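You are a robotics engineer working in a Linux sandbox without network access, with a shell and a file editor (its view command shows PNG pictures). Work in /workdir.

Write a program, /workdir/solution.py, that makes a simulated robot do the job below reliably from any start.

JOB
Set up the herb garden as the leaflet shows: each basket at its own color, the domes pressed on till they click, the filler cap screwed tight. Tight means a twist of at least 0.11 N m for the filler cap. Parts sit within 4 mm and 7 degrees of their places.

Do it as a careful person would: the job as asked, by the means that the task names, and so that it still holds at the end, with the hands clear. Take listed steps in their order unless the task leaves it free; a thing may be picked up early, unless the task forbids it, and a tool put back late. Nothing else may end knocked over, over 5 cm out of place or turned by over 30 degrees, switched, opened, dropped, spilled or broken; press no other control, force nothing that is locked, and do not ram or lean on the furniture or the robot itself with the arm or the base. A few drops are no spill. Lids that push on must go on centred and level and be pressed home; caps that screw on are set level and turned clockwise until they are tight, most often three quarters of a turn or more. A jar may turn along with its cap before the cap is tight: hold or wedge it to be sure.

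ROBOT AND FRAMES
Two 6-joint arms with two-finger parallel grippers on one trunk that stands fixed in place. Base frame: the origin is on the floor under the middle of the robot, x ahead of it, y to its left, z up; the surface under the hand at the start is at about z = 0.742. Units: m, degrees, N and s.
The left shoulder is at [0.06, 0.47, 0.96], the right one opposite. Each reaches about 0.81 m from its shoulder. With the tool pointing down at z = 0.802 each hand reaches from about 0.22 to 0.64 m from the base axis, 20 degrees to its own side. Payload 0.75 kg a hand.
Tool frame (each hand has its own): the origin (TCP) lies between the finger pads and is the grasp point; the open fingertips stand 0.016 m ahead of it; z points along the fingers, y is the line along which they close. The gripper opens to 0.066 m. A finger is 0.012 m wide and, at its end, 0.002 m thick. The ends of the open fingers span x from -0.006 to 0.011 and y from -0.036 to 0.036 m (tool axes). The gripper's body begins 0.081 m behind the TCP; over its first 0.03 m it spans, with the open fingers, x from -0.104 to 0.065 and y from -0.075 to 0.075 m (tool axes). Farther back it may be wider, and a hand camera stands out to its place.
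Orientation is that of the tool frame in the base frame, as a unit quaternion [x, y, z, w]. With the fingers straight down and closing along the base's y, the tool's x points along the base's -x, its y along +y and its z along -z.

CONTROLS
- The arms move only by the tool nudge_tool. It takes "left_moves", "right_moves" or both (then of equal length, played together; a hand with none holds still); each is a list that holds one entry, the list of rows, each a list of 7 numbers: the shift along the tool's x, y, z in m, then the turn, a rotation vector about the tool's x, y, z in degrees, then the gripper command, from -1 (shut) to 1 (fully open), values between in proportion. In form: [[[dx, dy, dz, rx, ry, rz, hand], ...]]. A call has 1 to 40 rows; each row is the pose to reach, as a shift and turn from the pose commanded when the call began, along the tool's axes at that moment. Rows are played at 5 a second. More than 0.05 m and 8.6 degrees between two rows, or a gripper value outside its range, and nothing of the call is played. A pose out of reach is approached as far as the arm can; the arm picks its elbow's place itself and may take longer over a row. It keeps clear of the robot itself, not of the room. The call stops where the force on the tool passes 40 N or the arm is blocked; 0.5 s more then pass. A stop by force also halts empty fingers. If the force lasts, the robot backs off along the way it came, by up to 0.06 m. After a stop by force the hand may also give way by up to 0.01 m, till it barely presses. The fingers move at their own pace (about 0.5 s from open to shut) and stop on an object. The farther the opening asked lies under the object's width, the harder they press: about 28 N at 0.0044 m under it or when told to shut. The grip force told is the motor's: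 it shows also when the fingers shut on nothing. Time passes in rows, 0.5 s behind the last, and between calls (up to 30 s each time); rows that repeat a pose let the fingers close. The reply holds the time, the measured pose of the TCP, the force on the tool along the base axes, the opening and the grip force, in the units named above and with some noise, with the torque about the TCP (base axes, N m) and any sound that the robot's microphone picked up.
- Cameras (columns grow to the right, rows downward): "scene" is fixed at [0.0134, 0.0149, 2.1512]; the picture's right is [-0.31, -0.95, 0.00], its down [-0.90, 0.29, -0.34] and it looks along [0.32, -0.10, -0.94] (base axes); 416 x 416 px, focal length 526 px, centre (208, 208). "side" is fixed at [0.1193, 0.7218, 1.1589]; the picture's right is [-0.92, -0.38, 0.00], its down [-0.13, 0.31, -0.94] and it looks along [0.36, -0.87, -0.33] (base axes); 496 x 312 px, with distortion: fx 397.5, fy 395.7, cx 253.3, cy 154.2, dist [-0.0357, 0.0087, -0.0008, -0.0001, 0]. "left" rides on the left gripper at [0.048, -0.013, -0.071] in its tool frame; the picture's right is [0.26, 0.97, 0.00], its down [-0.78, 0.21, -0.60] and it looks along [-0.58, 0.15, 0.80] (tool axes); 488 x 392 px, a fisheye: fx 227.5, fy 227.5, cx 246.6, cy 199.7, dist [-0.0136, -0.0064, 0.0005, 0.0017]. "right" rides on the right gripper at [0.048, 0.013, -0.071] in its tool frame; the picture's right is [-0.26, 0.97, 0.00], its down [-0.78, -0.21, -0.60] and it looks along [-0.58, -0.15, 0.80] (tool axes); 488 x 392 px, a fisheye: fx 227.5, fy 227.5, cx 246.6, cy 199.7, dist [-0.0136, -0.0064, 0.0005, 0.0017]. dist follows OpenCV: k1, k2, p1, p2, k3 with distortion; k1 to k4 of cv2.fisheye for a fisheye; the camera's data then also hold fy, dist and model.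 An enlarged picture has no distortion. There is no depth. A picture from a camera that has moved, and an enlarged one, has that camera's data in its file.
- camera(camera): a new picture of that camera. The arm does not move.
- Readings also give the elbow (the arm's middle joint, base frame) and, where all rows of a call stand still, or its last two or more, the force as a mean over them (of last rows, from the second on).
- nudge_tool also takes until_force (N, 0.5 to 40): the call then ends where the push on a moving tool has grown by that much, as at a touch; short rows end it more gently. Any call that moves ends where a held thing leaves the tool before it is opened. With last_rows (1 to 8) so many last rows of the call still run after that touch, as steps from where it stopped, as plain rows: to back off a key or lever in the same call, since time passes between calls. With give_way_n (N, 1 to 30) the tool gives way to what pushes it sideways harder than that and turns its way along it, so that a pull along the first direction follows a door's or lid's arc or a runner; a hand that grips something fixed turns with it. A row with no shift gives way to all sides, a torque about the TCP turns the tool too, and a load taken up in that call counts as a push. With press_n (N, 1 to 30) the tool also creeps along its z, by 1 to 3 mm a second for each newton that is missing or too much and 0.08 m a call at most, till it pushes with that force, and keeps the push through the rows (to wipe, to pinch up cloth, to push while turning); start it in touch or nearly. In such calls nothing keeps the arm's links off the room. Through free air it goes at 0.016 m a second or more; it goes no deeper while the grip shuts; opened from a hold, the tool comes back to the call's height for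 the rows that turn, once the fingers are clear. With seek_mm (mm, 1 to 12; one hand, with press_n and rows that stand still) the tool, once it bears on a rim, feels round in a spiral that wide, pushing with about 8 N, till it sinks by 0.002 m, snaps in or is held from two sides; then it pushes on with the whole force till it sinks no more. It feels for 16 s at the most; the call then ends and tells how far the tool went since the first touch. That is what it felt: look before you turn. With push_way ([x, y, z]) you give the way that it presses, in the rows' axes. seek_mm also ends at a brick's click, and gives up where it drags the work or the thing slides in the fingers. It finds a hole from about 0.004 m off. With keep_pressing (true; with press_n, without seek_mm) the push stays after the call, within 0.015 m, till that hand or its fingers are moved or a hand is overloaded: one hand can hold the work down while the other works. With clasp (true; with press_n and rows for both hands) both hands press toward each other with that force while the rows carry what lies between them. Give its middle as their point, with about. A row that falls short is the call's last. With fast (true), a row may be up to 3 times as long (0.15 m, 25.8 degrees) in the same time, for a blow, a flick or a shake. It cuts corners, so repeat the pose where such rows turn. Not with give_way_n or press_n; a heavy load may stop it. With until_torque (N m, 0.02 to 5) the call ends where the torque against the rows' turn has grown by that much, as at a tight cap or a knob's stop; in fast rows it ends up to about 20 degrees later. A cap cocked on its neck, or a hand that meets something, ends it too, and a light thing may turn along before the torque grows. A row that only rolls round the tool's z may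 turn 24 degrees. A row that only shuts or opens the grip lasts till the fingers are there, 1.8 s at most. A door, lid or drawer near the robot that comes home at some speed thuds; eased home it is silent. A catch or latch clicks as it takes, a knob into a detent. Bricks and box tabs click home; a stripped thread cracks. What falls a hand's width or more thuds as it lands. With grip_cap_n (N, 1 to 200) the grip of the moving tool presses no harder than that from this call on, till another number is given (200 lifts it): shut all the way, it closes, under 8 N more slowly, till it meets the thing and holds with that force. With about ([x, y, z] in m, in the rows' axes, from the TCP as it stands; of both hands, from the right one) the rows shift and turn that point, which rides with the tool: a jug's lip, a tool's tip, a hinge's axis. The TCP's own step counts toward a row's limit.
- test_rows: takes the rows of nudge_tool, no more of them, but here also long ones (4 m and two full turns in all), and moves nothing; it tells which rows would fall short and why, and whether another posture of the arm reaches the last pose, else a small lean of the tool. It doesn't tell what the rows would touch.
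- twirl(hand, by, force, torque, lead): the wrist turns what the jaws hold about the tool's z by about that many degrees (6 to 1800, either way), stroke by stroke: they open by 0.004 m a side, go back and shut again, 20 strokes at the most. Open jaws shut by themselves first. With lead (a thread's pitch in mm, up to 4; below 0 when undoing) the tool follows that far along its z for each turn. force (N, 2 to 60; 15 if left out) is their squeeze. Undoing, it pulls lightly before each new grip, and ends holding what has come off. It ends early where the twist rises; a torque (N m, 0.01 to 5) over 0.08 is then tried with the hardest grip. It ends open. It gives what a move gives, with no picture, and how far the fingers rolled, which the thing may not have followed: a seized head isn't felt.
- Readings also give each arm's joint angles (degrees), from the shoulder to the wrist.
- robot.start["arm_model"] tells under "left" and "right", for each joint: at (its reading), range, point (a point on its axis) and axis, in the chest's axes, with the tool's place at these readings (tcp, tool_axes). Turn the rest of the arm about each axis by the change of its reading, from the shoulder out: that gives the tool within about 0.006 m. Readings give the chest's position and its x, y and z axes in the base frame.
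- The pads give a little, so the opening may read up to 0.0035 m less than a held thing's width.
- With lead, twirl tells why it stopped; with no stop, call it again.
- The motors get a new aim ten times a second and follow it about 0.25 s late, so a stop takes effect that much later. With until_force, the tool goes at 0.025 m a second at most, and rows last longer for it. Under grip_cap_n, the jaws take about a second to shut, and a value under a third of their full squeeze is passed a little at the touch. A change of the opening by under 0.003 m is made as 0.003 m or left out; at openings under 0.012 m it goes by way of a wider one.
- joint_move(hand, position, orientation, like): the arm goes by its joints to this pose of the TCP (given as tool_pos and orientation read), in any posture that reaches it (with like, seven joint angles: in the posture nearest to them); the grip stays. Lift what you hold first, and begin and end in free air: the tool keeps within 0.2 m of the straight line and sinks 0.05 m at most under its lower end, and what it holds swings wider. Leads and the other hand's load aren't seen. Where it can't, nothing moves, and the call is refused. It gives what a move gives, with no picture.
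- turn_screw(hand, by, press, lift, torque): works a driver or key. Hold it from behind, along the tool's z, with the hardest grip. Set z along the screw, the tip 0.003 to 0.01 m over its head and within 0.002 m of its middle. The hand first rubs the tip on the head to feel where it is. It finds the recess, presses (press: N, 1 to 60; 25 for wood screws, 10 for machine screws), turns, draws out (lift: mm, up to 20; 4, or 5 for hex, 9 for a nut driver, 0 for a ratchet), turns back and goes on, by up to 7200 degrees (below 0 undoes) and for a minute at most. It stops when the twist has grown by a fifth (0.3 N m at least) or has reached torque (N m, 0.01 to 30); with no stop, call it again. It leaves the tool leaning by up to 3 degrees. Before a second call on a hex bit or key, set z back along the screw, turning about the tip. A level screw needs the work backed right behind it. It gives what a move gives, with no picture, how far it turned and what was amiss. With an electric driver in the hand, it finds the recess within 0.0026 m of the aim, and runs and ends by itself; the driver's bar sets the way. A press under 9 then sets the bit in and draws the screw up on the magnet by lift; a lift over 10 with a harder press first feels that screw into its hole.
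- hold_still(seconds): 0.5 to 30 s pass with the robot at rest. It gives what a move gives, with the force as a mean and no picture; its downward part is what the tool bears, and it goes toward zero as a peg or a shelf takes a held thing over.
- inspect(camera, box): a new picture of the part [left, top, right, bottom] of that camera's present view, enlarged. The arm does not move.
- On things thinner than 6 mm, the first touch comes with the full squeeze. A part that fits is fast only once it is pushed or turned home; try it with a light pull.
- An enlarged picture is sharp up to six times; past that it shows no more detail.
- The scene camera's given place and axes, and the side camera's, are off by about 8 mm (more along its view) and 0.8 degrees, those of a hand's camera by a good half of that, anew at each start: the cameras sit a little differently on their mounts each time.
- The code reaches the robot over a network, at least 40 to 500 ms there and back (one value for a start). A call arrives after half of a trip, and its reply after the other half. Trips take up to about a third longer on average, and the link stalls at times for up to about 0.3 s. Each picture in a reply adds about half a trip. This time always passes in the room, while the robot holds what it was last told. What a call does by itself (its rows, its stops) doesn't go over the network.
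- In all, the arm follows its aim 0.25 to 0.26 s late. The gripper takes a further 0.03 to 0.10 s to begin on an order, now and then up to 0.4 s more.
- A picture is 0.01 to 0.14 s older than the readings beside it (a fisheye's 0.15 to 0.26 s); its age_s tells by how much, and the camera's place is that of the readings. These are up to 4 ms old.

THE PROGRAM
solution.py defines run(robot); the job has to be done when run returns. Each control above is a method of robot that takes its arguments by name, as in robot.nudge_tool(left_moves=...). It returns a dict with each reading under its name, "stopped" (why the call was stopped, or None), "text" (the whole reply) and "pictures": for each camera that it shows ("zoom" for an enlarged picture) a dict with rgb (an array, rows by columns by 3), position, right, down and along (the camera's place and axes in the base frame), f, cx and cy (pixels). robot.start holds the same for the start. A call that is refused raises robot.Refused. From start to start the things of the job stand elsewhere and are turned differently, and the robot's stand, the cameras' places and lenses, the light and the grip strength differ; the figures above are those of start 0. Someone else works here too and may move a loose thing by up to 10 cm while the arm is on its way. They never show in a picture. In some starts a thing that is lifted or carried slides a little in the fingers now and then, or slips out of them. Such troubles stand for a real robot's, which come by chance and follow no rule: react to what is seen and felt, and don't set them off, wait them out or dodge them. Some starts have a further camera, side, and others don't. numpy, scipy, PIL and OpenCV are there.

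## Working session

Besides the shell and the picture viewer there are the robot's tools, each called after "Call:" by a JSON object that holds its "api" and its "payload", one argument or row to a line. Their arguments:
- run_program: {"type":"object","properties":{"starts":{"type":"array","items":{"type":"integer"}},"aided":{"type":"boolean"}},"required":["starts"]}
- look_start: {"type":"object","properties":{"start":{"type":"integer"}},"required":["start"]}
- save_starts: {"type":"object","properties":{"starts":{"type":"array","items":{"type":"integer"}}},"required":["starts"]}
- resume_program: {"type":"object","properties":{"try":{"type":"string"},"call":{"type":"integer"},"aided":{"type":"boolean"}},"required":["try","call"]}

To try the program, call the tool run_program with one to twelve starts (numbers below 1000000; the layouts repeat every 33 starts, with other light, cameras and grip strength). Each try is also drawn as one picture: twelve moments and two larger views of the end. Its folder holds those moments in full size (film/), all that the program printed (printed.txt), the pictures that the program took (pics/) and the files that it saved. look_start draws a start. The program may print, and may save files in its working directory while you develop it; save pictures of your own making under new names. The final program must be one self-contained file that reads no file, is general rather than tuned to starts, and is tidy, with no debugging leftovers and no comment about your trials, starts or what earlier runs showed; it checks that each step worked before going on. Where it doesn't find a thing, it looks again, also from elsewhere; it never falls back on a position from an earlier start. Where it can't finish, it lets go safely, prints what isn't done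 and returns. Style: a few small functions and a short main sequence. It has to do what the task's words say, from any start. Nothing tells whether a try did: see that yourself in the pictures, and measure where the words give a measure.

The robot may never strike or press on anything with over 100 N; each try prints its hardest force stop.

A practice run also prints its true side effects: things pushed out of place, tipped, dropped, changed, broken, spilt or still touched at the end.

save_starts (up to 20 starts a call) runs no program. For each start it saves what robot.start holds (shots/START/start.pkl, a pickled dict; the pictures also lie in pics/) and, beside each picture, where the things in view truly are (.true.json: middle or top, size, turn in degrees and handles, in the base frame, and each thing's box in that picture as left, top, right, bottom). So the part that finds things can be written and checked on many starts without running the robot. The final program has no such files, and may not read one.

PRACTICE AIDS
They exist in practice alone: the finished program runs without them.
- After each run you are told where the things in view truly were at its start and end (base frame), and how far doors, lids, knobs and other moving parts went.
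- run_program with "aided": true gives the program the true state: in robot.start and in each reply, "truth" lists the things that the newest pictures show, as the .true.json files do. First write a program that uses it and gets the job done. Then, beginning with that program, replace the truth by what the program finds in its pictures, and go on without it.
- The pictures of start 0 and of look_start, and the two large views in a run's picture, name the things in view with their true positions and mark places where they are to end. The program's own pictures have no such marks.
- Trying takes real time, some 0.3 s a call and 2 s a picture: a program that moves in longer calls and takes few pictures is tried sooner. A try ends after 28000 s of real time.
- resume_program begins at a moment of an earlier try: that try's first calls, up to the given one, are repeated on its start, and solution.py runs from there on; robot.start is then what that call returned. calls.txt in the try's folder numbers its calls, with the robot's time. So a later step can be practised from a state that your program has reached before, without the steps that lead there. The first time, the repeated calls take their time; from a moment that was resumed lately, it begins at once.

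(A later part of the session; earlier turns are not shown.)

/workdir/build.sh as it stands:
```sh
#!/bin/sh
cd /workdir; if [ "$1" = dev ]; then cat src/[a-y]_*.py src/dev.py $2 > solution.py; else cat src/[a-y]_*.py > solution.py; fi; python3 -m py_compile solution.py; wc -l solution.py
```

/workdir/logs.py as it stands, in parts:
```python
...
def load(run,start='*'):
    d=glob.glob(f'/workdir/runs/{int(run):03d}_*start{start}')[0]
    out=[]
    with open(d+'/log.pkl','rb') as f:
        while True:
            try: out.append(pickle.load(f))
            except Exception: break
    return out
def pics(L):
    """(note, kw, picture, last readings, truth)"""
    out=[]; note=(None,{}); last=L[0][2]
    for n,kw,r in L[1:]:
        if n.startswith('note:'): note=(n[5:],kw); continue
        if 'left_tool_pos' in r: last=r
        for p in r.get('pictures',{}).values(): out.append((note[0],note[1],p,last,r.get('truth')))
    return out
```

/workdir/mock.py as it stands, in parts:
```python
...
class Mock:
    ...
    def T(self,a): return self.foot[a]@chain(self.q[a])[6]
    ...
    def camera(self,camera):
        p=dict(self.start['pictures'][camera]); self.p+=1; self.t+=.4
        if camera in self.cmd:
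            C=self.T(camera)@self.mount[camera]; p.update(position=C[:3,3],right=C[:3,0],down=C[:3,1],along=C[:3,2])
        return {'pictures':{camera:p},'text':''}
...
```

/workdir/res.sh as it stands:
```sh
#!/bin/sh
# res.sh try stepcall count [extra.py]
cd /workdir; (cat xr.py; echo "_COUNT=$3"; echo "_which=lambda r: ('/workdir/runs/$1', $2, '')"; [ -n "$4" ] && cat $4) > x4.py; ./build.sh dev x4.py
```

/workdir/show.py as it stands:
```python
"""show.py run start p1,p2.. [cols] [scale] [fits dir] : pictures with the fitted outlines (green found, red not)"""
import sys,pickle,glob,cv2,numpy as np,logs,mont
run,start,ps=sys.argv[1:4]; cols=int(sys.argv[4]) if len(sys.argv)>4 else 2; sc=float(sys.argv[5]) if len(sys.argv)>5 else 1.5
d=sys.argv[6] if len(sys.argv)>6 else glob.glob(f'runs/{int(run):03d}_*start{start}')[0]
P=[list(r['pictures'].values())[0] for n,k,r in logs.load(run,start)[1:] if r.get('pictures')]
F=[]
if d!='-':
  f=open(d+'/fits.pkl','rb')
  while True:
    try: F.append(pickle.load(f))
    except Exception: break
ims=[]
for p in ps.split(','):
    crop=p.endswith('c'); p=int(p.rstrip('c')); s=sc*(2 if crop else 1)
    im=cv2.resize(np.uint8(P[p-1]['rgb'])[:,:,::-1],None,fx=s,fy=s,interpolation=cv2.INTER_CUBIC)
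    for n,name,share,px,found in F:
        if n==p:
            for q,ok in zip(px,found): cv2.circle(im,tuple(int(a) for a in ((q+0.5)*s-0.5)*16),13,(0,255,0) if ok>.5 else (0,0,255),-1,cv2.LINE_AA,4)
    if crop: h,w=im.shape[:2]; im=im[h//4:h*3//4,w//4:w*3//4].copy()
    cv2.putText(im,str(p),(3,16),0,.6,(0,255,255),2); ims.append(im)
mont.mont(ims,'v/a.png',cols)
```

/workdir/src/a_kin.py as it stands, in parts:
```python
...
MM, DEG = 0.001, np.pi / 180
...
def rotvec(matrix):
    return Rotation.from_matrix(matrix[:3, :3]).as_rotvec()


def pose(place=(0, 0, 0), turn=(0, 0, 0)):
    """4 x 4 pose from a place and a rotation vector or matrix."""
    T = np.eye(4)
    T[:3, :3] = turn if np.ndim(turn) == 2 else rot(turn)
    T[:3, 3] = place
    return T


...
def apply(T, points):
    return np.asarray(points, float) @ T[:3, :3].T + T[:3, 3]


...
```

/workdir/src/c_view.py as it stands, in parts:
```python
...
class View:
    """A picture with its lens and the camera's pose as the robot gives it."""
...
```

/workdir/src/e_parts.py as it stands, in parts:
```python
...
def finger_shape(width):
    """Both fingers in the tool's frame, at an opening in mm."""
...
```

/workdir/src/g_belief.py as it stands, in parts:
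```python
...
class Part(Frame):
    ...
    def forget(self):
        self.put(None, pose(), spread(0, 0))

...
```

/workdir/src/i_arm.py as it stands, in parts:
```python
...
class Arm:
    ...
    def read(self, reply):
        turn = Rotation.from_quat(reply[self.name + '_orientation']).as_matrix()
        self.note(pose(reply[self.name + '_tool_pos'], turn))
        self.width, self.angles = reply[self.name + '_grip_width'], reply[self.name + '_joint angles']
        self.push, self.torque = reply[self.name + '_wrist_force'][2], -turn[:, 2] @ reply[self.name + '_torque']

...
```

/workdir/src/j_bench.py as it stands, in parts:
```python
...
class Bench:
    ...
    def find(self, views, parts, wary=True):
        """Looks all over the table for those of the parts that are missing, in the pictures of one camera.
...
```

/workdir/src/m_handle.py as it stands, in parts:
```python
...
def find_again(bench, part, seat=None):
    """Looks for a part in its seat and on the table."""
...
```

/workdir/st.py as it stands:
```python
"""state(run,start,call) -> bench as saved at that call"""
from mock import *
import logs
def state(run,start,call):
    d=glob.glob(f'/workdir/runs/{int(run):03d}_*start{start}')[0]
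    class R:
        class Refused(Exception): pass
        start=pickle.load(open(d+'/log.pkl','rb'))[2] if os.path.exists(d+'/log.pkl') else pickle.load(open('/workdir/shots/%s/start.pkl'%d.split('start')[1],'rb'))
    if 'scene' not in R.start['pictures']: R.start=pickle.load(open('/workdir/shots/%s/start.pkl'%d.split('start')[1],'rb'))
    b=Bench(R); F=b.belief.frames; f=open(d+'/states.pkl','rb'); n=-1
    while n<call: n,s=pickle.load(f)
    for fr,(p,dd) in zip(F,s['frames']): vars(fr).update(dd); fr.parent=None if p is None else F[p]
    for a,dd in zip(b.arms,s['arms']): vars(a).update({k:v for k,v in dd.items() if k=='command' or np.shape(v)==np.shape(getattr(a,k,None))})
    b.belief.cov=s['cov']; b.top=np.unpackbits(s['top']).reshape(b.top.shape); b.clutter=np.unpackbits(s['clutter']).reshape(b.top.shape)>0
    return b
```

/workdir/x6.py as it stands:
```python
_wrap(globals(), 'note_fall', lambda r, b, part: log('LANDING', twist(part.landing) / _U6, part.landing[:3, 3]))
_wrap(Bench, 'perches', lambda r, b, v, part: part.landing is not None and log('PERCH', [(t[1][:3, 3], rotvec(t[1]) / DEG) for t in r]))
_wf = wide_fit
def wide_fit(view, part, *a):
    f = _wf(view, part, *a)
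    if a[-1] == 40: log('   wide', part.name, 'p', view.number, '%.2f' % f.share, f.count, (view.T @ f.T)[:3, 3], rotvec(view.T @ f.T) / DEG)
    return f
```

```bash
cd /workdir; cat > t.py <<'E'
from st import *
import time
b=state(51,143,30); L=logs.load(51,143)
calls=[(n,kw,r) for n,kw,r in L[1:]]
P=[None]+[(i+1,n,kw,list(r['pictures'].values())[0]) for i,(n,kw,r) in enumerate(calls) if r.get('pictures')]
_wf=wide_fit
import mock
def wf(view, part, *a):
    t=time.time(); f=_wf(view,part,*a); T=view.T@f.T; print('  wide %.2f m %.2f'%(f.share,f.merit),f.count,apply(T,part.kind.middle)*1000,rotvec(T)/DEG,'%.1fs'%(time.time()-t)); return f
mock.wide_fit=wf
def upd(call):
    r=[r for n,kw,r in calls[:call] if 'left_tool_pos' in r][-1]
    for a in b.arms: a.read(r)
d=b.deck
d.landing=pose((*d.lost_at[:2],b.table.T[2,3]),Z*-82*DEG)@pose(-d.kind.middle*(1,1,0))
upd(16)
whole=View(P[6][3],b.scene); vs=[View(P[k][3],b.scene,whole) for k in range(7,15)]
b.find(vs,[d]); print(d.located, d.middle, rotvec(d.T)/DEG)
for k in (18,19):
    d.forget(); upd(P[k][0]); v=View(P[k][3],b.arms[0].camera); b.arms[0].camera.fingers=finger_shape(66); b.find([v],[d]); print(d.located, d.middle, rotvec(d.T)/DEG)
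E
sed -n 1,155p src/i_arm.py
```

```text
# ---------------------------------------------------------------- moving an arm

PLAY, SPAN, FULL_SPAN = spread(0.35, 0.1), 0.588, 0.603
STIFFNESS = np.array([150, 265, 227, 80, 80, 30])
# A joint rests behind its command by so many degrees: in any case, for each N m of weight,
# for the way that it last turned, and for that way and each N m. The spreads of these follow.
LAG = np.radians([(0, 0, 0.17, 0), (-0.16, -0.12, 0.2, 0.085), (0, -0.09, 0.42, 0), (0, -0.5, 0.15, 0),
                  (0, -0.24, 0.2, 0), (0, 0, 0.2, 0)])
LAG_SPREAD = np.radians([(0.03, 0, 0.06, 0), (0.1, 0.02, 0.1, 0.02), (0.1, 0.02, 0.12, 0), (0.05, 0.1, 0.06, 0),
                         (0.05, 0.1, 0.06, 0), (0.05, 0, 0.06, 0)])


class Arm:
    def __init__(self, link, name, belief):
        self.link, self.name, self.side = link, name, 1 if name == 'left' else -1
        self.foot = pose((0.06, 0.47 * self.side, 0.96))
        self.home = pose((0.21, 0.58 * self.side, 1.08), Z * 0.6 * self.side) @ pose(turn=Y * np.pi)
        self.shoulder = Frame(belief, None, self.foot, spread(1, (0.1, 0.1, 0)))
        self.joints = Joints(belief, self.shoulder)
        self.tool = Frame(belief, self.joints, pose(), PLAY)
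        self.command, self.opening, self.squeeze, self.load, self.hold, self.gaze = None, OPEN, 200, None, None, None
        self.read(link.start)
        self.mount = inv(self.foot @ chain(self.joints.read)[6]) @ View(link.start['pictures'][name], None).given
        self.camera = Camera(link, name, belief, self.tool, self.mount, spread((3, 3.5, 7), 0.25))
        self.lag, self.lag_cov = LAG.T.flatten(), np.diag(LAG_SPREAD.T.flatten() ** 2)

    def read(self, reply):
        turn = Rotation.from_quat(reply[self.name + '_orientation']).as_matrix()
        self.note(pose(reply[self.name + '_tool_pos'], turn))
        self.width, self.angles = reply[self.name + '_grip_width'], reply[self.name + '_joint angles']
        self.push, self.torque = reply[self.name + '_wrist_force'][2], -turn[:, 2] @ reply[self.name + '_torque']

    def note(self, T):
        """Takes in the tool's pose as the motors tell it."""
        q = joints_for(inv(self.foot) @ T)
        keep = np.exp(-np.linalg.norm(q - self.joints.read) ** 2 / 0.5)
        self.tool.put(self.joints, moved(pose(), keep * twist(self.tool.local)), PLAY, keep)
        self.joints.read = q
        self.joints.shift(0)

    @property
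    def holding(self):
        return self.load is not None and self.width > 6 * MM

    def holds(self):
        """The grip as it is now, which is preferred, and as it was meant."""
        return [Grip(inv(self.load.local), self.hold.width, -10), self.hold]

    def shoot(self):
        view = self.camera.shoot()
        self.note(view.given @ inv(self.mount))
        self.camera.fingers = finger_shape(round(self.width / MM))
        return view

    def aim(self, T):
        """The joint readings at which the tool truly is at the pose T."""
        return joints_for(inv(self.shoulder.T @ self.joints.origin) @ T @ inv(self.tool.local)) - self.joints.zero

    def reached(self, q):
        return self.shoulder.T @ self.joints.origin @ chain(q + self.joints.zero)[6] @ self.tool.local

    def lifted(self, T, height, span):
        """The pose T lifted, and drawn in till the wrist is within the span from the shoulder."""
        wrist = apply(raised(T, height), -HAND * Z) - self.shoulder.T[:3, 3] - self.joints.origin[:3, 3]
        excess = np.hypot(*wrist[:2]) - np.sqrt(max(span ** 2 - wrist[2] ** 2, 0.01))
        return pose(np.r_[-unit(wrist[:2]) * max(excess, 0), height]) @ T

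    def ascent(self, T, height, span=SPAN, plumb=0):
        """Joint readings along the way up from the pose T, as far as the arm can go. An outstretched arm draws in,
        but not before the height plumb."""
        poses = [self.lifted(T, h, np.clip(FULL_SPAN - (h - plumb) / 3, SPAN, FULL_SPAN))
                 for h in np.linspace(0, height, int(height / 0.015) + 2)]
        path = self.aim(np.array(poses + [self.lifted(T, height, span)] * (span < SPAN)))
        if not within_limits(path[0]):
            raise Trouble('it is out of reach')
        return path[np.logical_and.accumulate(within_limits(path))]

    def above(self, T, height):
        return self.reached(self.ascent(T, height)[-1])

    def reset(self):
        """Makes the commanded pose known, which all rows are reckoned from."""
        T = self.foot @ chain(self.ascent(self.tool.T, 0.015)[-1])[6]
        self.read(self.link.call('joint_move', hand=self.name, position=T[:3, 3].tolist(), like=list(self.angles),
                                 orientation=Rotation.from_matrix(T[:3, :3]).as_quat().tolist()))
        self.command = joints_for(inv(self.foot) @ T)

    def play(self, commands):
        """Sends joint commands as rows."""
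        self.gaze = None
        for first in range(0, len(commands), 40):
            start, batch = inv(chain(self.command)[6]), commands[first:first + 40]
            rows = [[*twist(start @ chain(q)[6]) / (1, 1, 1, DEG, DEG, DEG), 2 * self.opening / OPEN - 1] for q in batch]
            reply = self.link.call('nudge_tool', grip_cap_n=self.squeeze, **{self.name + '_moves': [np.array(rows).tolist()]})
            self.read(reply)
            self.command = self.joints.read if reply['stopped'] else batch[-1]
            if reply['stopped']:
                raise Trouble(reply['stopped'])

    def follow(self, path, pace, push=None):
        """Moves along joint readings, leading each joint by its lag. A move that may touch something
        is given a push: the force in N with which it bears down."""
        if not within_limits(path).all():
            raise Trouble('it is out of reach')
        commands, last = [self.command], self.joints.read
        lift = (self.load.kind.weight if self.load else 0) - (push or 0)
        for q in path:
            frames, way = chain(q), np.tanh((q - last) * len(path) / (0.05 * DEG))
            load = weight(frames)
            terms = np.hstack([np.diag(term) for term in (np.ones(6), load, way, way * np.abs(load))])
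            lead = terms @ self.lag + lift * jacobian(frames)[2] / STIFFNESS
            commands += [last + lead, q + lead]
            last = q
        self.play(timed(np.array(commands), pace))
        if push is None:
            if np.linalg.norm((self.tool.T - self.reached(last))[:3, 3]) > 0.015 or self.push > 10:
                raise Trouble('something is in the way')
            self.learn(terms, np.abs(way) > 0.7, last - self.joints.read, np.linalg.norm(last - commands[0]))

    def learn(self, terms, driven, miss, stride):
        """Improves the lags from where a move through free air has ended."""
        back = np.linalg.pinv(jacobian(chain(self.joints.read)), 0.01)
        scatter = back @ spread((0.6, 0.6, 1), 0.12) @ back.T + (0.06 * DEG) ** 2 * np.eye(6)
        self.lag_cov[:6, :6] += min(0.05 + stride, 0.6) * scatter
        H = terms[driven]
        gain = self.lag_cov @ H.T @ np.linalg.inv(H @ self.lag_cov @ H.T + scatter[driven][:, driven])
        self.lag += gain @ np.clip(miss[driven], -DEG, DEG)
        self.lag_cov -= gain @ H @ self.lag_cov

    def line(self, goal, push=None):
        step = twist(inv(self.tool.T) @ goal)
        count = int(max(np.linalg.norm(step[:3]) / 0.012, np.linalg.norm(step[3:]) / 0.1)) + 1
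        self.follow(self.aim(np.array([moved(self.tool.T, step * (k + 1) / count) for k in range(count)])), 0.5, push)

    def rise(self, height, plumb=0):
        path = self.ascent(self.tool.T, plumb + height, plumb=plumb)
        self.follow(path[len(path) > 1:], 0.5, push=0)

    def grip(self, opening, squeeze=200):
        self.opening, self.squeeze = min(opening, OPEN), squeeze
        self.play([self.command] * 3)


def timed(path, pace):
    """Rows along a path of joint commands that start and end gently and keep to the limits of a row."""
    poses = [chain(q)[6] for q in path]
    steps = np.array([twist(inv(a) @ b) for a, b in zip(poses, poses[1:])])
    lengths = np.max([np.linalg.norm(steps[:, :3], axis=1) / 0.042, np.linalg.norm(steps[:, 3:], axis=1) / (8 * DEG),
                      np.abs(np.diff(path, axis=0)).max(1) / (12 * DEG)], 0)
    count = int(lengths.sum() / pace) + 3
    speeds = np.minimum(np.minimum(np.arange(count) + 1, count - np.arange(count)) / 3, 1)
    marks = np.r_[np.cumsum(speeds) / speeds.sum(), 1] * lengths.sum()
    return np.column_stack([np.interp(marks, np.r_[0, np.cumsum(lengths)], joint) for joint in path.T])
```

```bash
cd /workdir; python3 t.py; python3 shw.py 2 1 51:143:18r,19r
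```

```text
  wide 0.90 m 1.95 324 [382.8  270.42 763.99] [ -1.77  -7.05 -79.14] 0.5s
True [0.38 0.27 0.76] [ -1.73  -7.23 -79.11]
  wide 0.84 m 1.87 239 [384.1  269.28 769.26] [ -1.69  -8.31 -78.91] 0.9s
True [0.38 0.27 0.77] [ -1.69  -8.31 -78.91]
  wide 0.87 m 1.90 268 [383.93 269.76 770.5 ] [ -1.65  -8.31 -78.91] 1.0s
True [0.38 0.27 0.77] [ -1.66  -8.31 -78.92]
```

View /workdir/v/a.png

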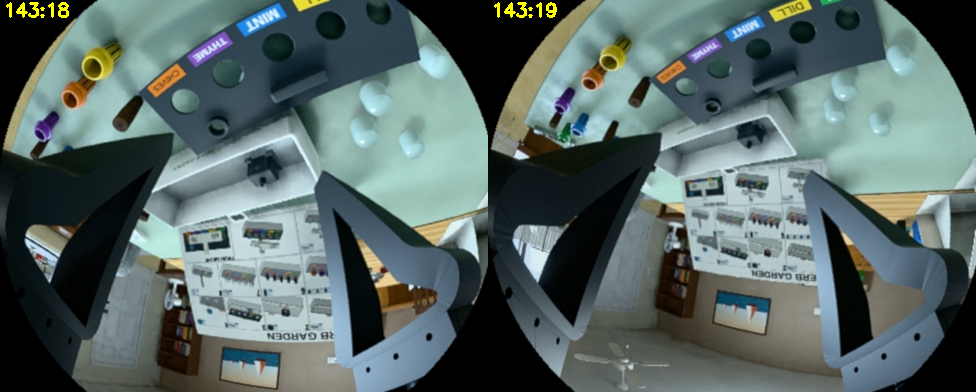

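```bash
cd /workdir; sed -n '1,3p;102,106p' runs/051_start143/calls.txt | cut -c1-120; wc -l runs/051_start143/calls.txt
cat > x7.py <<'E'
_l0 = _load
def _first(folder): return _pickle.load(open('/workdir/shots/143/start.pkl', 'rb'))
def _load(robot, d, call):
    b = _l0(robot, d, call); d = b.deck
    d.landing = pose((*d.lost_at[:2], b.table.T[2, 3]), Z * -82 * DEG) @ pose(-d.kind.middle * (1, 1, 0))
    find_again(b, d); return b
E
cat x6.py >> x7.py; ./res.sh 051_start143 30 99 x7.py
```

```text
1 1.0 s joint_move
2 2.4 s nudge_tool
3 3.4 s joint_move
102 188.4 s camera
103 191.6 s nudge_tool
104 191.7 s camera
105 195.0 s nudge_tool
106 195.2 s camera
216 runs/051_start143/calls.txt
2232 solution.py
```

Call:
{"api": "resume_program", "payload": {
  "try": "051_start143",
  "call": 104
}}

```text
start 143: the program crashed; ended at 428 s after 124 calls; force stops 0; side effects: none; picture: runs/053_start143/film.png
truly, at the start (base frame, m): herb garden tank middle [0.548, 0.122, 0.767], turned -79.0 degrees; garden pump middle [0.388, -0.085, 0.757], turned -74.0 degrees; herb garden deck middle [0.276, 0.302, 0.75], turned -86.0 degrees; green pod basket middle [0.387, -0.25, 0.759], turned -78.0 degrees; peat sponge middle [0.445, -0.097, 0.762], turned -144.0 degrees; yellow pod basket middle [0.299, 0.083, 0.759], turned -139.0 degrees; peat sponge middle [0.379, 0.066, 0.762], turned -106.0 degrees; blue pod basket middle [0.387, -0.16, 0.759], turned -96.0 degrees; peat sponge middle [0.525, -0.068, 0.762], turned 164.0 degrees; purple pod basket middle [0.311, -0.116, 0.759], turned -116.0 degrees; peat sponge middle [0.584, -0.079, 0.762], turned 146.0 degrees; orange pod basket middle [0.31, 0.016, 0.759], turned -76.0 degrees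; peat sponge middle [0.33, -0.191, 0.762], turned 131.0 degrees; lamp post middle [0.383, -0.36, 0.742], turned -57.0 degrees; grow lamp middle [0.647, -0.284, 0.75], turned 162.0 degrees; filler cap middle [0.499, -0.154, 0.743], turned 95.0 degrees
truly, at the end (base frame, m): herb garden tank middle [0.548, 0.122, 0.767], turned -79.0 degrees; garden pump middle [0.547, 0.193, 0.763], turned 102.0 degrees; herb garden deck middle [0.283, 0.676, 0.76], turned -176.0 degrees; green pod basket middle [0.387, -0.25, 0.759], turned -78.0 degrees; peat sponge middle [0.445, -0.097, 0.762], turned -144.0 degrees; yellow pod basket middle [0.299, 0.083, 0.759], turned -139.0 degrees; peat sponge middle [0.379, 0.066, 0.762], turned -106.0 degrees; blue pod basket middle [0.387, -0.16, 0.759], turned -96.0 degrees; peat sponge middle [0.525, -0.068, 0.762], turned 164.0 degrees; purple pod basket middle [0.311, -0.116, 0.759], turned -116.0 degrees; peat sponge middle [0.584, -0.079, 0.762], turned 146.0 degrees; orange pod basket middle [0.31, 0.016, 0.759], turned -76.0 degrees; peat sponge middle [0.33, -0.191, 0.762], turned 131.0 degrees; lamp post middle [0.383, -0.36, 0.742], turned -57.0 degrees; grow lamp middle [0.647, -0.284, 0.75], turned 162.0 degrees; filler cap middle [0.499, -0.154, 0.743], turned 95.0 degrees
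/workdir/runs/051_start143 30 
Traceback (most recent call last):
  File "solution.py", line 2193, in run
    try: _run(Recorder(robot))
         ~~~~^^^^^^^^^^^^^^^^^
  File "solution.py", line 2208, in _run
    d, call, name = _which(robot); print(d, call, name); bench = _load(robot, d, call); count = _COUNT
                                                                 ~~~~~^^^^^^^^^^^^^^^^
  File "solution.py", line 2225, in _load
    find_again(b, d); return b
    ~~~~~~~~~~^^^^^^
  File "solution.py", line 2134, in g
    r = f(*a, **k); after(r, *a, **k); return r
  File "solution.py", line 1907, in find_again
    sweep(bench, [part])
    ~~~~~^^^^^^^^^^^^^^^
  File "solution.py", line 1562, in sweep
    raise Trouble('no camera shows the ' + ' or the '.join(part.name for part in missing))
<run_path>.Trouble: no camera shows the deck
```

```bash
cd /workdir; grep -v "travel" runs/053_start143/dev.txt | cut -c1-200 | head -30;  sed -n '80,110p' runs/053_start143/calls.txt | tr '\n' ';'
```

```text
   0    0 p0    fit left - 0.96 132 m 1.86 [ 3.9 -1.  -1.7  0.  -0.1  0.4]
   0    0 p0    fit right - 0.97 132 m 1.82 [-8.2 -4.   8.5  0.   0.1  0.1]
   3  199 p2    fit scene tank 0.87 183 m 1.76 [ 0.2 -0.2  0.6  0.1  0.   0. ]
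  12  199 p11    wide deck p 10 0.29 303 [0.52 0.25 0.75] [-11.36 -11.08 -77.71]
  12  199 p11 PERCH []
  14  207 p12    wide deck p 12 0.28 257 [0.49 0.21 0.76] [ -7.67   6.16 -78.62]
  14  207 p12 PERCH []
  16  211 p13    wide deck p 13 0.29 291 [0.46 0.22 0.78] [-10.49   6.58 -80.64]
  16  211 p13 PERCH []
  19  219 p14    wide deck p 14 0.00 0 [0.4  0.23 0.73] [ -0.  -0. -82.]
  19  219 p14 PERCH []
  21  222 p15    wide deck p 15 0.00 0 [0.4  0.23 0.73] [ -0.  -0. -82.]
  21  222 p15 PERCH []
  23  225 p16    wide deck p 16 0.79 21 [0.31 0.23 0.71] [ -5.81  10.33 -81.31]
  23  225 p16 PERCH []
  25  229 p17    wide deck p 17 0.25 109 [0.44 0.12 0.72] [-11.03   7.13 -79.48]
  25  229 p17 PERCH []
  27  232 p18    wide deck p 18 0.38 259 [0.45 0.23 0.75] [ -4.58   4.82 -79.68]
  27  232 p18 PERCH []
  29  236 p19    wide deck p 19 0.00 0 [0.4  0.23 0.73] [ -0.  -0. -82.]
  29  236 p19 PERCH []
  32  243 p20    wide deck p 20 0.47 56 [0.44 0.2  0.77] [ 13.71   4.54 -76.29]
  32  243 p20 PERCH []
  34  247 p21    wide deck p 21 0.00 0 [0.42 0.17 0.73] [  8.86  33.79 -67.05]
  34  247 p21 PERCH []
  36  251 p22    wide deck p 22 0.24 133 [0.51 0.22 0.71] [ 10.68  -5.01 -79.02]
  36  251 p22 PERCH []
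  38  255 p23    wide deck p 23 0.14 237 [0.44 0.21 0.72] [  6.94  -8.3  -77.69]
  38  255 p23 PERCH []
  40  258 p24    wide deck p 24 0.23 168 [0.46 0.22 0.75] [-22.41   1.74 -94.25]
80 162.2 s nudge_tool;81 164.3 s nudge_tool;82 164.4 s camera;83 168.1 s nudge_tool;84 169.3 s nudge_tool;85 171.2 s nudge_tool;86 173.0 s joint_move;87 177.5 s nudge_tool;88 177.7 s camera;89 177.8 s inspect;90 178.2 s camera;91 178.4 s inspect;92 178.6 s inspect;93 178.8 s inspect;94 179.0 s inspect;95 179.2 s inspect;96 179.4 s inspect;97 179.6 s inspect;98 179.8 s inspect;99 186.6 s nudge_tool;100 186.7 s camera;101 189.8 s nudge_tool;102 190.0 s camera;103 193.2 s nudge_tool;104 193.3 s camera;105 198.9 s nudge_tool;106 199.0 s camera;107 199.2 s inspect;108 199.6 s camera;109 199.8 s inspect;110 200.0 s inspect;
```

View /workdir/runs/053_start143/film.png

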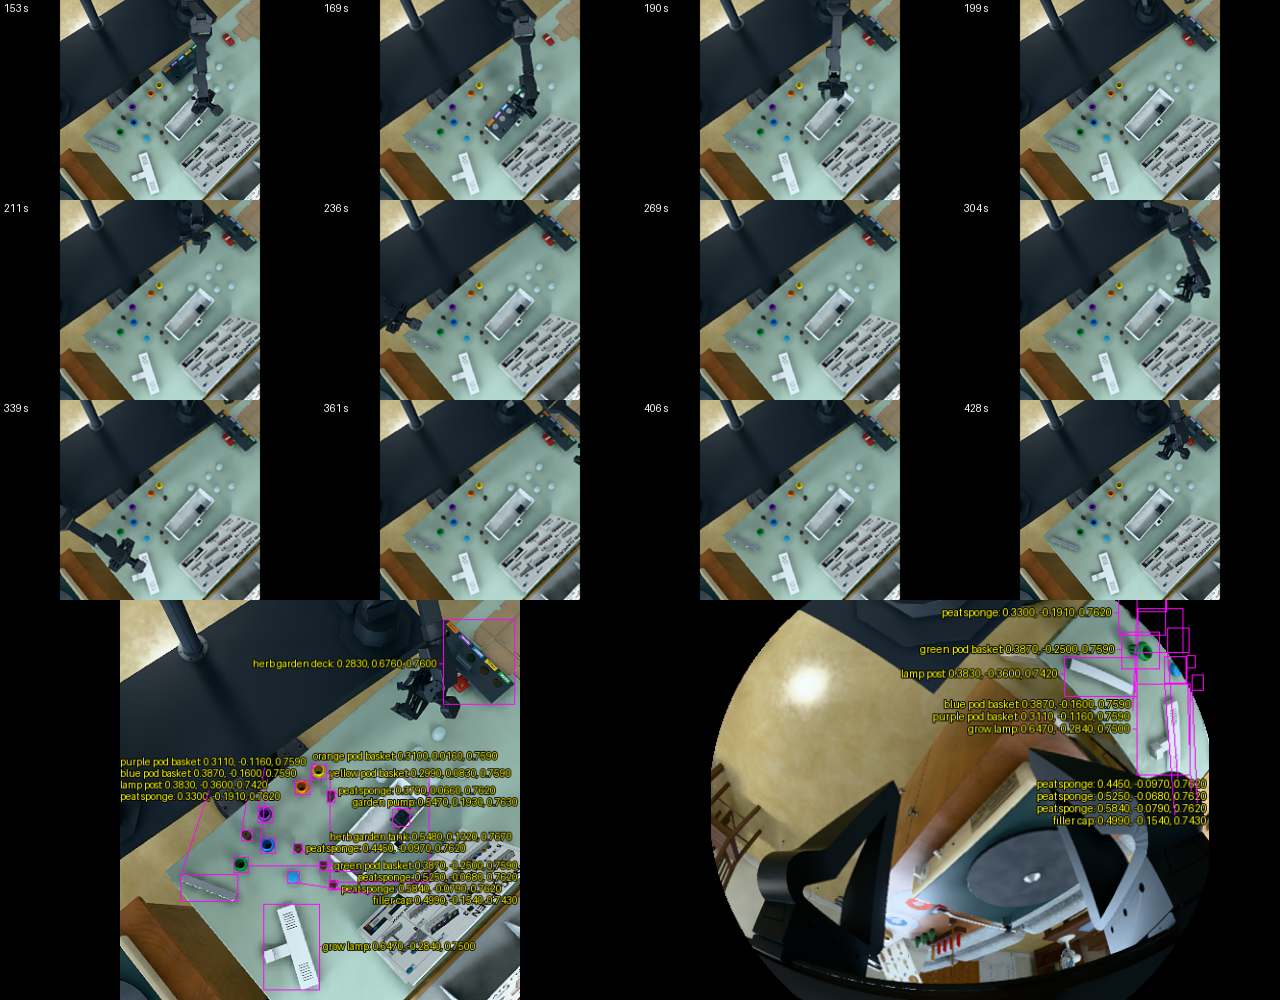

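```bash
cd /workdir; grep -H -i "left the tool\|slipped" runs/0[34]*/printed.txt | cut -c1-130; ls -d runs/0{35,37,42,48,49}* | wc -l; cat x5.py; cat src/k_plan.py
```

```text
runs/034_start71/printed.txt:lamp: stopped in row 6 (right hand): the held thing left the tool; the commanded pose is now the meas
runs/034_start71/printed.txt:lamp: stopped in row 7 (right hand): the held thing left the tool; the commanded pose is now the meas
runs/035_start89/printed.txt:post: stopped in row 5 (right hand): the held thing left the tool; the commanded pose is now the meas
runs/037_start95/printed.txt:pump: stopped in row 6 (right hand): the held thing left the tool; the commanded pose is now the meas
runs/037_start99/printed.txt:post: stopped in row 6 (right hand): the held thing left the tool; the commanded pose is now the meas
runs/042_start107/printed.txt:pump: stopped in row 1 (right hand): the held thing left the tool; the commanded pose is now the mea
runs/042_start112/printed.txt:lamp: stopped in row 3 (right hand): the held thing left the tool; the commanded pose is now the mea
runs/042_start113/printed.txt:filler cap: stopped in row 3 (right hand): the held thing left the tool; the commanded pose is now t
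runs/045_start107/printed.txt:pump: stopped in row 1 (right hand): the held thing left the tool; the commanded pose is now the mea
runs/046_start114/printed.txt:dome: stopped in row 5 (left hand): the held thing left the tool; the commanded pose is now the meas
runs/046_start92/printed.txt:dome: stopped in row 5 (left hand): the held thing left the tool; the commanded pose is now the measu
runs/046_start99/printed.txt:filler cap: stopped in row 7 (right hand): the held thing left the tool; the commanded pose is now th
runs/048_start127/printed.txt:deck: stopped in row 6 (left hand): the held thing left the tool; the commanded pose is now the meas
runs/049_start132/printed.txt:deck: stopped in row 6 (left hand): the held thing left the tool; the commanded pose is now the meas
runs/049_start143/printed.txt:deck: stopped in row 7 (left hand): the held thing left the tool; the commanded pose is now the meas
60

def _topple(bench, part, rng):
    tools, taking = options(bench, part, part.T, 0.03)
    for k in range(400):
        T = pose(np.r_[part.T[:2, 3] + rng.normal(0, .02 + k * .0004, 2), bench.table.T[2, 3]], Z * rng.uniform(0, 7)) @ part.kind.rests[rng.integers(1, len(part.kind.rests))]
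        if not covers(cv2.erode(bench.top, np.ones((41, 41))), apply(T, part.kind.middle)) or not has_room(bench, part, T): continue
        total = taking + options(bench, part, T, 0.03)[1].min(2)[..., None]
        if total.min() < 30: break
    else: return
    a, g, k = cheapest(total); arm = bench.arms[a]
    log('TOPPLE', part.name, apply(T, part.kind.middle), T[:3, 2])
    try:
        take(bench, arm, part, part.grips[g], inv(part.T) @ tools[g, k]); set_down(bench, arm, T)
    except Trouble as t: print('topple', t)
    part.tried = []
_first = {}
def _inst(bench, part, seat):
    if part not in _first:
        _first[part] = 1
        if part is not bench.deck:
            _topple(bench, part, np.random.default_rng(int(abs(part.T[0, 3]) * 1e6))); free_hands(bench); part.lose(); raise Trouble('laid down')
    return install(bench, part, seat)
_wrap(globals(), 'find_again', lambda r, b, part, *a: log('AXIS', part.T[:3, 2]))
def _run(robot):
    bench = Bench(robot); look_around(bench); count = {}
    for part, seat in steps(bench):
        count[part.kind] = count.get(part.kind, 0) + 1
        if count[part.kind] > 1: continue
        if part.kind is BASKET: first = part
        if part.kind in (SPONGE, DOME): seat.holder = first
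        try: attempt(_inst, bench, part, seat)
        except Trouble as t:
            print('Stopped', t)
            if part.kind in (DECK, BASKET): break
            withdraw(bench)
    withdraw(bench)


# ---------------------------------------------------------------- choosing grips and ways

def strain(arm, tools):
    """How awkward these tool poses are for the arm; infinite where it cannot work there."""
    waist, shoulder, elbow, forearm, wrist, roll = np.moveaxis(arm.aim(tools), -1, 0) / DEG
    able = ((np.abs(waist) < 120) & (shoulder < 69.7) & (elbow > 25) & (elbow < 165) & (np.abs(forearm) < 140)
            & (wrist > 18) & (wrist < 120) & (np.abs(roll) < 163))
    cost = ((np.maximum(60 - elbow, 0) / 12) ** 2 + (np.maximum(40 - wrist, 0) / 15) ** 2
            + (np.maximum(shoulder - 63, 0) / 3) ** 2 + (forearm / 100) ** 2 + (roll / 200) ** 2)
    return np.where(able, cost, np.inf)


def hold_costs(bench, tools, rise):
    """Cost for each arm of working at these tool poses and of rising from them. Beyond the table's top there may be
    furniture, which the gripper's side block has to stay above."""
    tilt = np.arccos(np.clip(-tools[..., 2, 2], -1, 1)) / DEG
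    sight = np.arccos(np.clip(-tools[..., 2, :3] @ (-0.58, 0, 0.8), -1, 1)) / DEG
    block = tools[..., :3, :] @ (-0.104, 0, -0.097, 1)
    astray = (block[..., 2] < bench.table.T[2, 3] + 0.1) & ~covers(bench.top, block)
    cost = 6 * np.tanh((tilt / 50) ** 2) + (np.maximum(sight - 65, 0) / 12) ** 2 + 20 * astray
    return np.array([cost + (strain(arm, tools) + strain(arm, raised(tools, rise))) / 2 for arm in bench.arms])


def options(bench, part, T, rise, grips=None, obstacles=()):
    """Tool poses, by grip and turn, for the part at the pose T, and their costs for each arm."""
    grips = grips or part.grips
    tools = T @ part.kind.alike @ np.array([grip.T for grip in grips])[:, None]
    costs, things = hold_costs(bench, tools, rise), bench.things(part) + list(obstacles)
    for i, grip in enumerate(grips):
        able = np.isfinite(costs[:, i]).any(0)
        if able.any():
            room = bench.hand_room(tools[i, able], grip.width + SPARE, things)
            costs[:, i, able] += np.where(room > -6 * MM, 4 * np.exp(-room.clip(-6 * MM) / (3 * MM)), np.inf)
            costs[:, i] += grip.cost + part.tried.count(grip)
    return tools, costs


def cheapest(costs):
    return np.unravel_index(costs.argmin(), costs.shape)


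def stopovers(bench, part, rest):
    """Poses where the part could be put down for a new grip: on the table, the deck also on the tank's rim."""
    inside = cv2.erode(bench.top * ~bench.clutter, np.ones((21, 21)))
    places = np.array([pose((x, y, 0)) for x in np.arange(0.24, 0.62, 0.025) for y in np.arange(-0.5, 0.45, 0.025)])
    poses = (places[:, None] @ part.kind.headings(rest, 16)).reshape(-1, 4, 4)
    poses = list(bench.table.T @ poses[covers(inside, spread_out(poses, 0.8 * part.kind.shape.dots[::13])).all(1)])
    if part is bench.deck:
        poses += [bench.tank.T @ pose((x * MM, 0, RIM * MM), turn * DEG * Z)
                  for x in range(-105, 106, 15) for turn in (-30, -15, 0, 15, 30) if abs(x) > 15]
    return np.array(poses)


def overhang(part):
    """How far a part has to be drawn out from under the robot's base plate before it can be lifted."""
    return max(BASE_PLATE.corners()[:, 0].max() + 0.012 - apply(part.T, part.kind.shape.corners())[:, 0].min(), 0)


def plan(bench, part, goal):
    """Arm, grip and the tool's pose on the part for taking it, and a stopover if that grip cannot bring it to its goal."""
    tools, taking = options(bench, part, part.T, 0.03)
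    taking = np.maximum(taking, hold_costs(bench, pose(overhang(part) * X) @ tools, 0.03))
    leaving = options(bench, part, goal, part.kind.depth + 0.01)[1].min(2)
    leaving[:, len(part.kind.grips):] = np.inf
    costs, stop = taking + leaving[..., None], None
    for rest in part.kind.rests[:None if part.toppled else 1] * int(costs.min() > 9):
        poses = stopovers(bench, part, rest)
        holds = part.kind.alike[::3 if part.kind.round else 1] @ np.array([grip.T for grip in part.grips])[:, None]
        easiest = np.array([hold_costs(bench, poses[:, None] @ hold, 0.03).min(2) for hold in holds]).transpose(2, 1, 0)
        onward = easiest + (easiest + leaving).min((1, 2), keepdims=True) + 5
        rough = (taking.min(2) + onward).min((1, 2))
        free = (poses[i] for i in np.argsort(rough) if rough[i] < costs.min() and has_room(bench, part, poses[i]))
        for T in islice(free, 12 if part.kind.round and not part.toppled else 60):
            between = options(bench, part, T, 0.03)[1].min(2)
            total = taking + between[..., None] + (between + leaving).min() + 5
            if total.min() < costs.min():
                costs, stop = total, T
        leaving = np.minimum(leaving, onward.min(0, initial=np.inf) + 5)
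    if np.isinf(costs.min()):
        part.missed.append(part.T)
        raise Trouble('no grip reaches both the part and its place')
    arm, grip, turn = cheapest(costs)
    return bench.arms[arm], part.grips[grip], inv(part.T) @ tools[grip, turn], stop


def free_place(bench, arm):
    """A pose on the table at which the arm can put down what it holds, within easy reach and upright if it can."""
    part, index = arm.load, bench.arms.index(arm)
    holds = part.kind.alike @ arm.hold.T
    poses = stopovers(bench, part, min(part.kind.rests, key=lambda rest: max((rest @ holds)[:, 2, 2].min(), -0.45)))
    costs = hold_costs(bench, poses[:, None] @ holds, 0.03)[index].min(1)
    costs += 50 * np.maximum(np.linalg.norm((poses - arm.foot)[:, :2, 3], axis=1) - 0.45, 0)
    for T in poses[np.argsort(costs)[:np.isfinite(costs).sum()]]:
        if has_room(bench, part, T) and np.isfinite(options(bench, part, T, 0.03, arm.holds())[1][index].min()):
            return T
    raise Trouble('there is no place to put it down')


def has_room(bench, part, T):
    shape, things = part.kind.shape, bench.things(part) + bench.blocked
    if T[2, 3] > bench.table.T[2, 3] + 0.05:
        return True
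    return all(min(other.distance(apply(inv(U) @ T, shape.dots)).min(), shape.distance(apply(inv(T) @ U, other.dots)).min())
               > 0.012 for other, U in things)


def way_room(bench, arm, path):
    tools, things = np.array([arm.reached(q) for q in path]), bench.things(arm.load)
    room = bench.hand_room(tools, max(arm.width, arm.opening), things)
    if arm.load:
        room = np.minimum(room, bench.room(spread_out(tools @ arm.load.local, arm.load.kind.shape.dots), things).min(1))
    return room


def finely(path):
    """A path of joint readings in small steps, without its first point."""
    return np.vstack([np.linspace(a, b, int(np.abs(a - b).max() / (2 * DEG) + 1.999))[1:] for a, b in zip(path, path[1:])])


def travel(bench, arm, goal):
    """Takes the tool through free air to a pose: up, across and down, and slowly where room is short."""
    start, best = arm.tool.T, (np.inf, None)
    for height, span in product((0, 0.03, 0.06, 0.1, 0.15, 0.2), (0.588, 0.5, 0.42)):
        up, down = [arm.ascent(T, max(start[2, 3], goal[2, 3]) + height - T[2, 3], span) for T in (start, goal)]
        path = finely(np.vstack([up, down[::-1]]))
        if len(path) == 0:
            return
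        room, places = way_room(bench, arm, np.vstack([up[0], path])), np.array([arm.reached(q) for q in path])
        ends = [gap + 0.5 * np.linalg.norm((places - T)[:, :2, 3], axis=1) - 2 * MM
                for gap, T in ((room[0], start), (room[-1], goal))]
        lack = (np.minimum(np.min(ends, 0), 0.025) - room[1:]).max() + 4 * max(min(room[0], room[-1], 3 * MM) - room.min(), 0)
        best = min(best, (lack, path), key=itemgetter(0))
        if lack < 0:
            break
    if best[0] > 0.02:
        raise Trouble('there is no free way')
    arm.follow(best[1], 1 if best[0] < 0 else 0.4)


def parked(arm):
    return np.linalg.norm((arm.tool.T - arm.home)[:3, 3]) < 0.03


def call_up(bench, arm):
    """Clears the way for this arm."""
    for other in bench.arms:
        if other is not arm and not parked(other):
            travel(bench, other, other.home)
```

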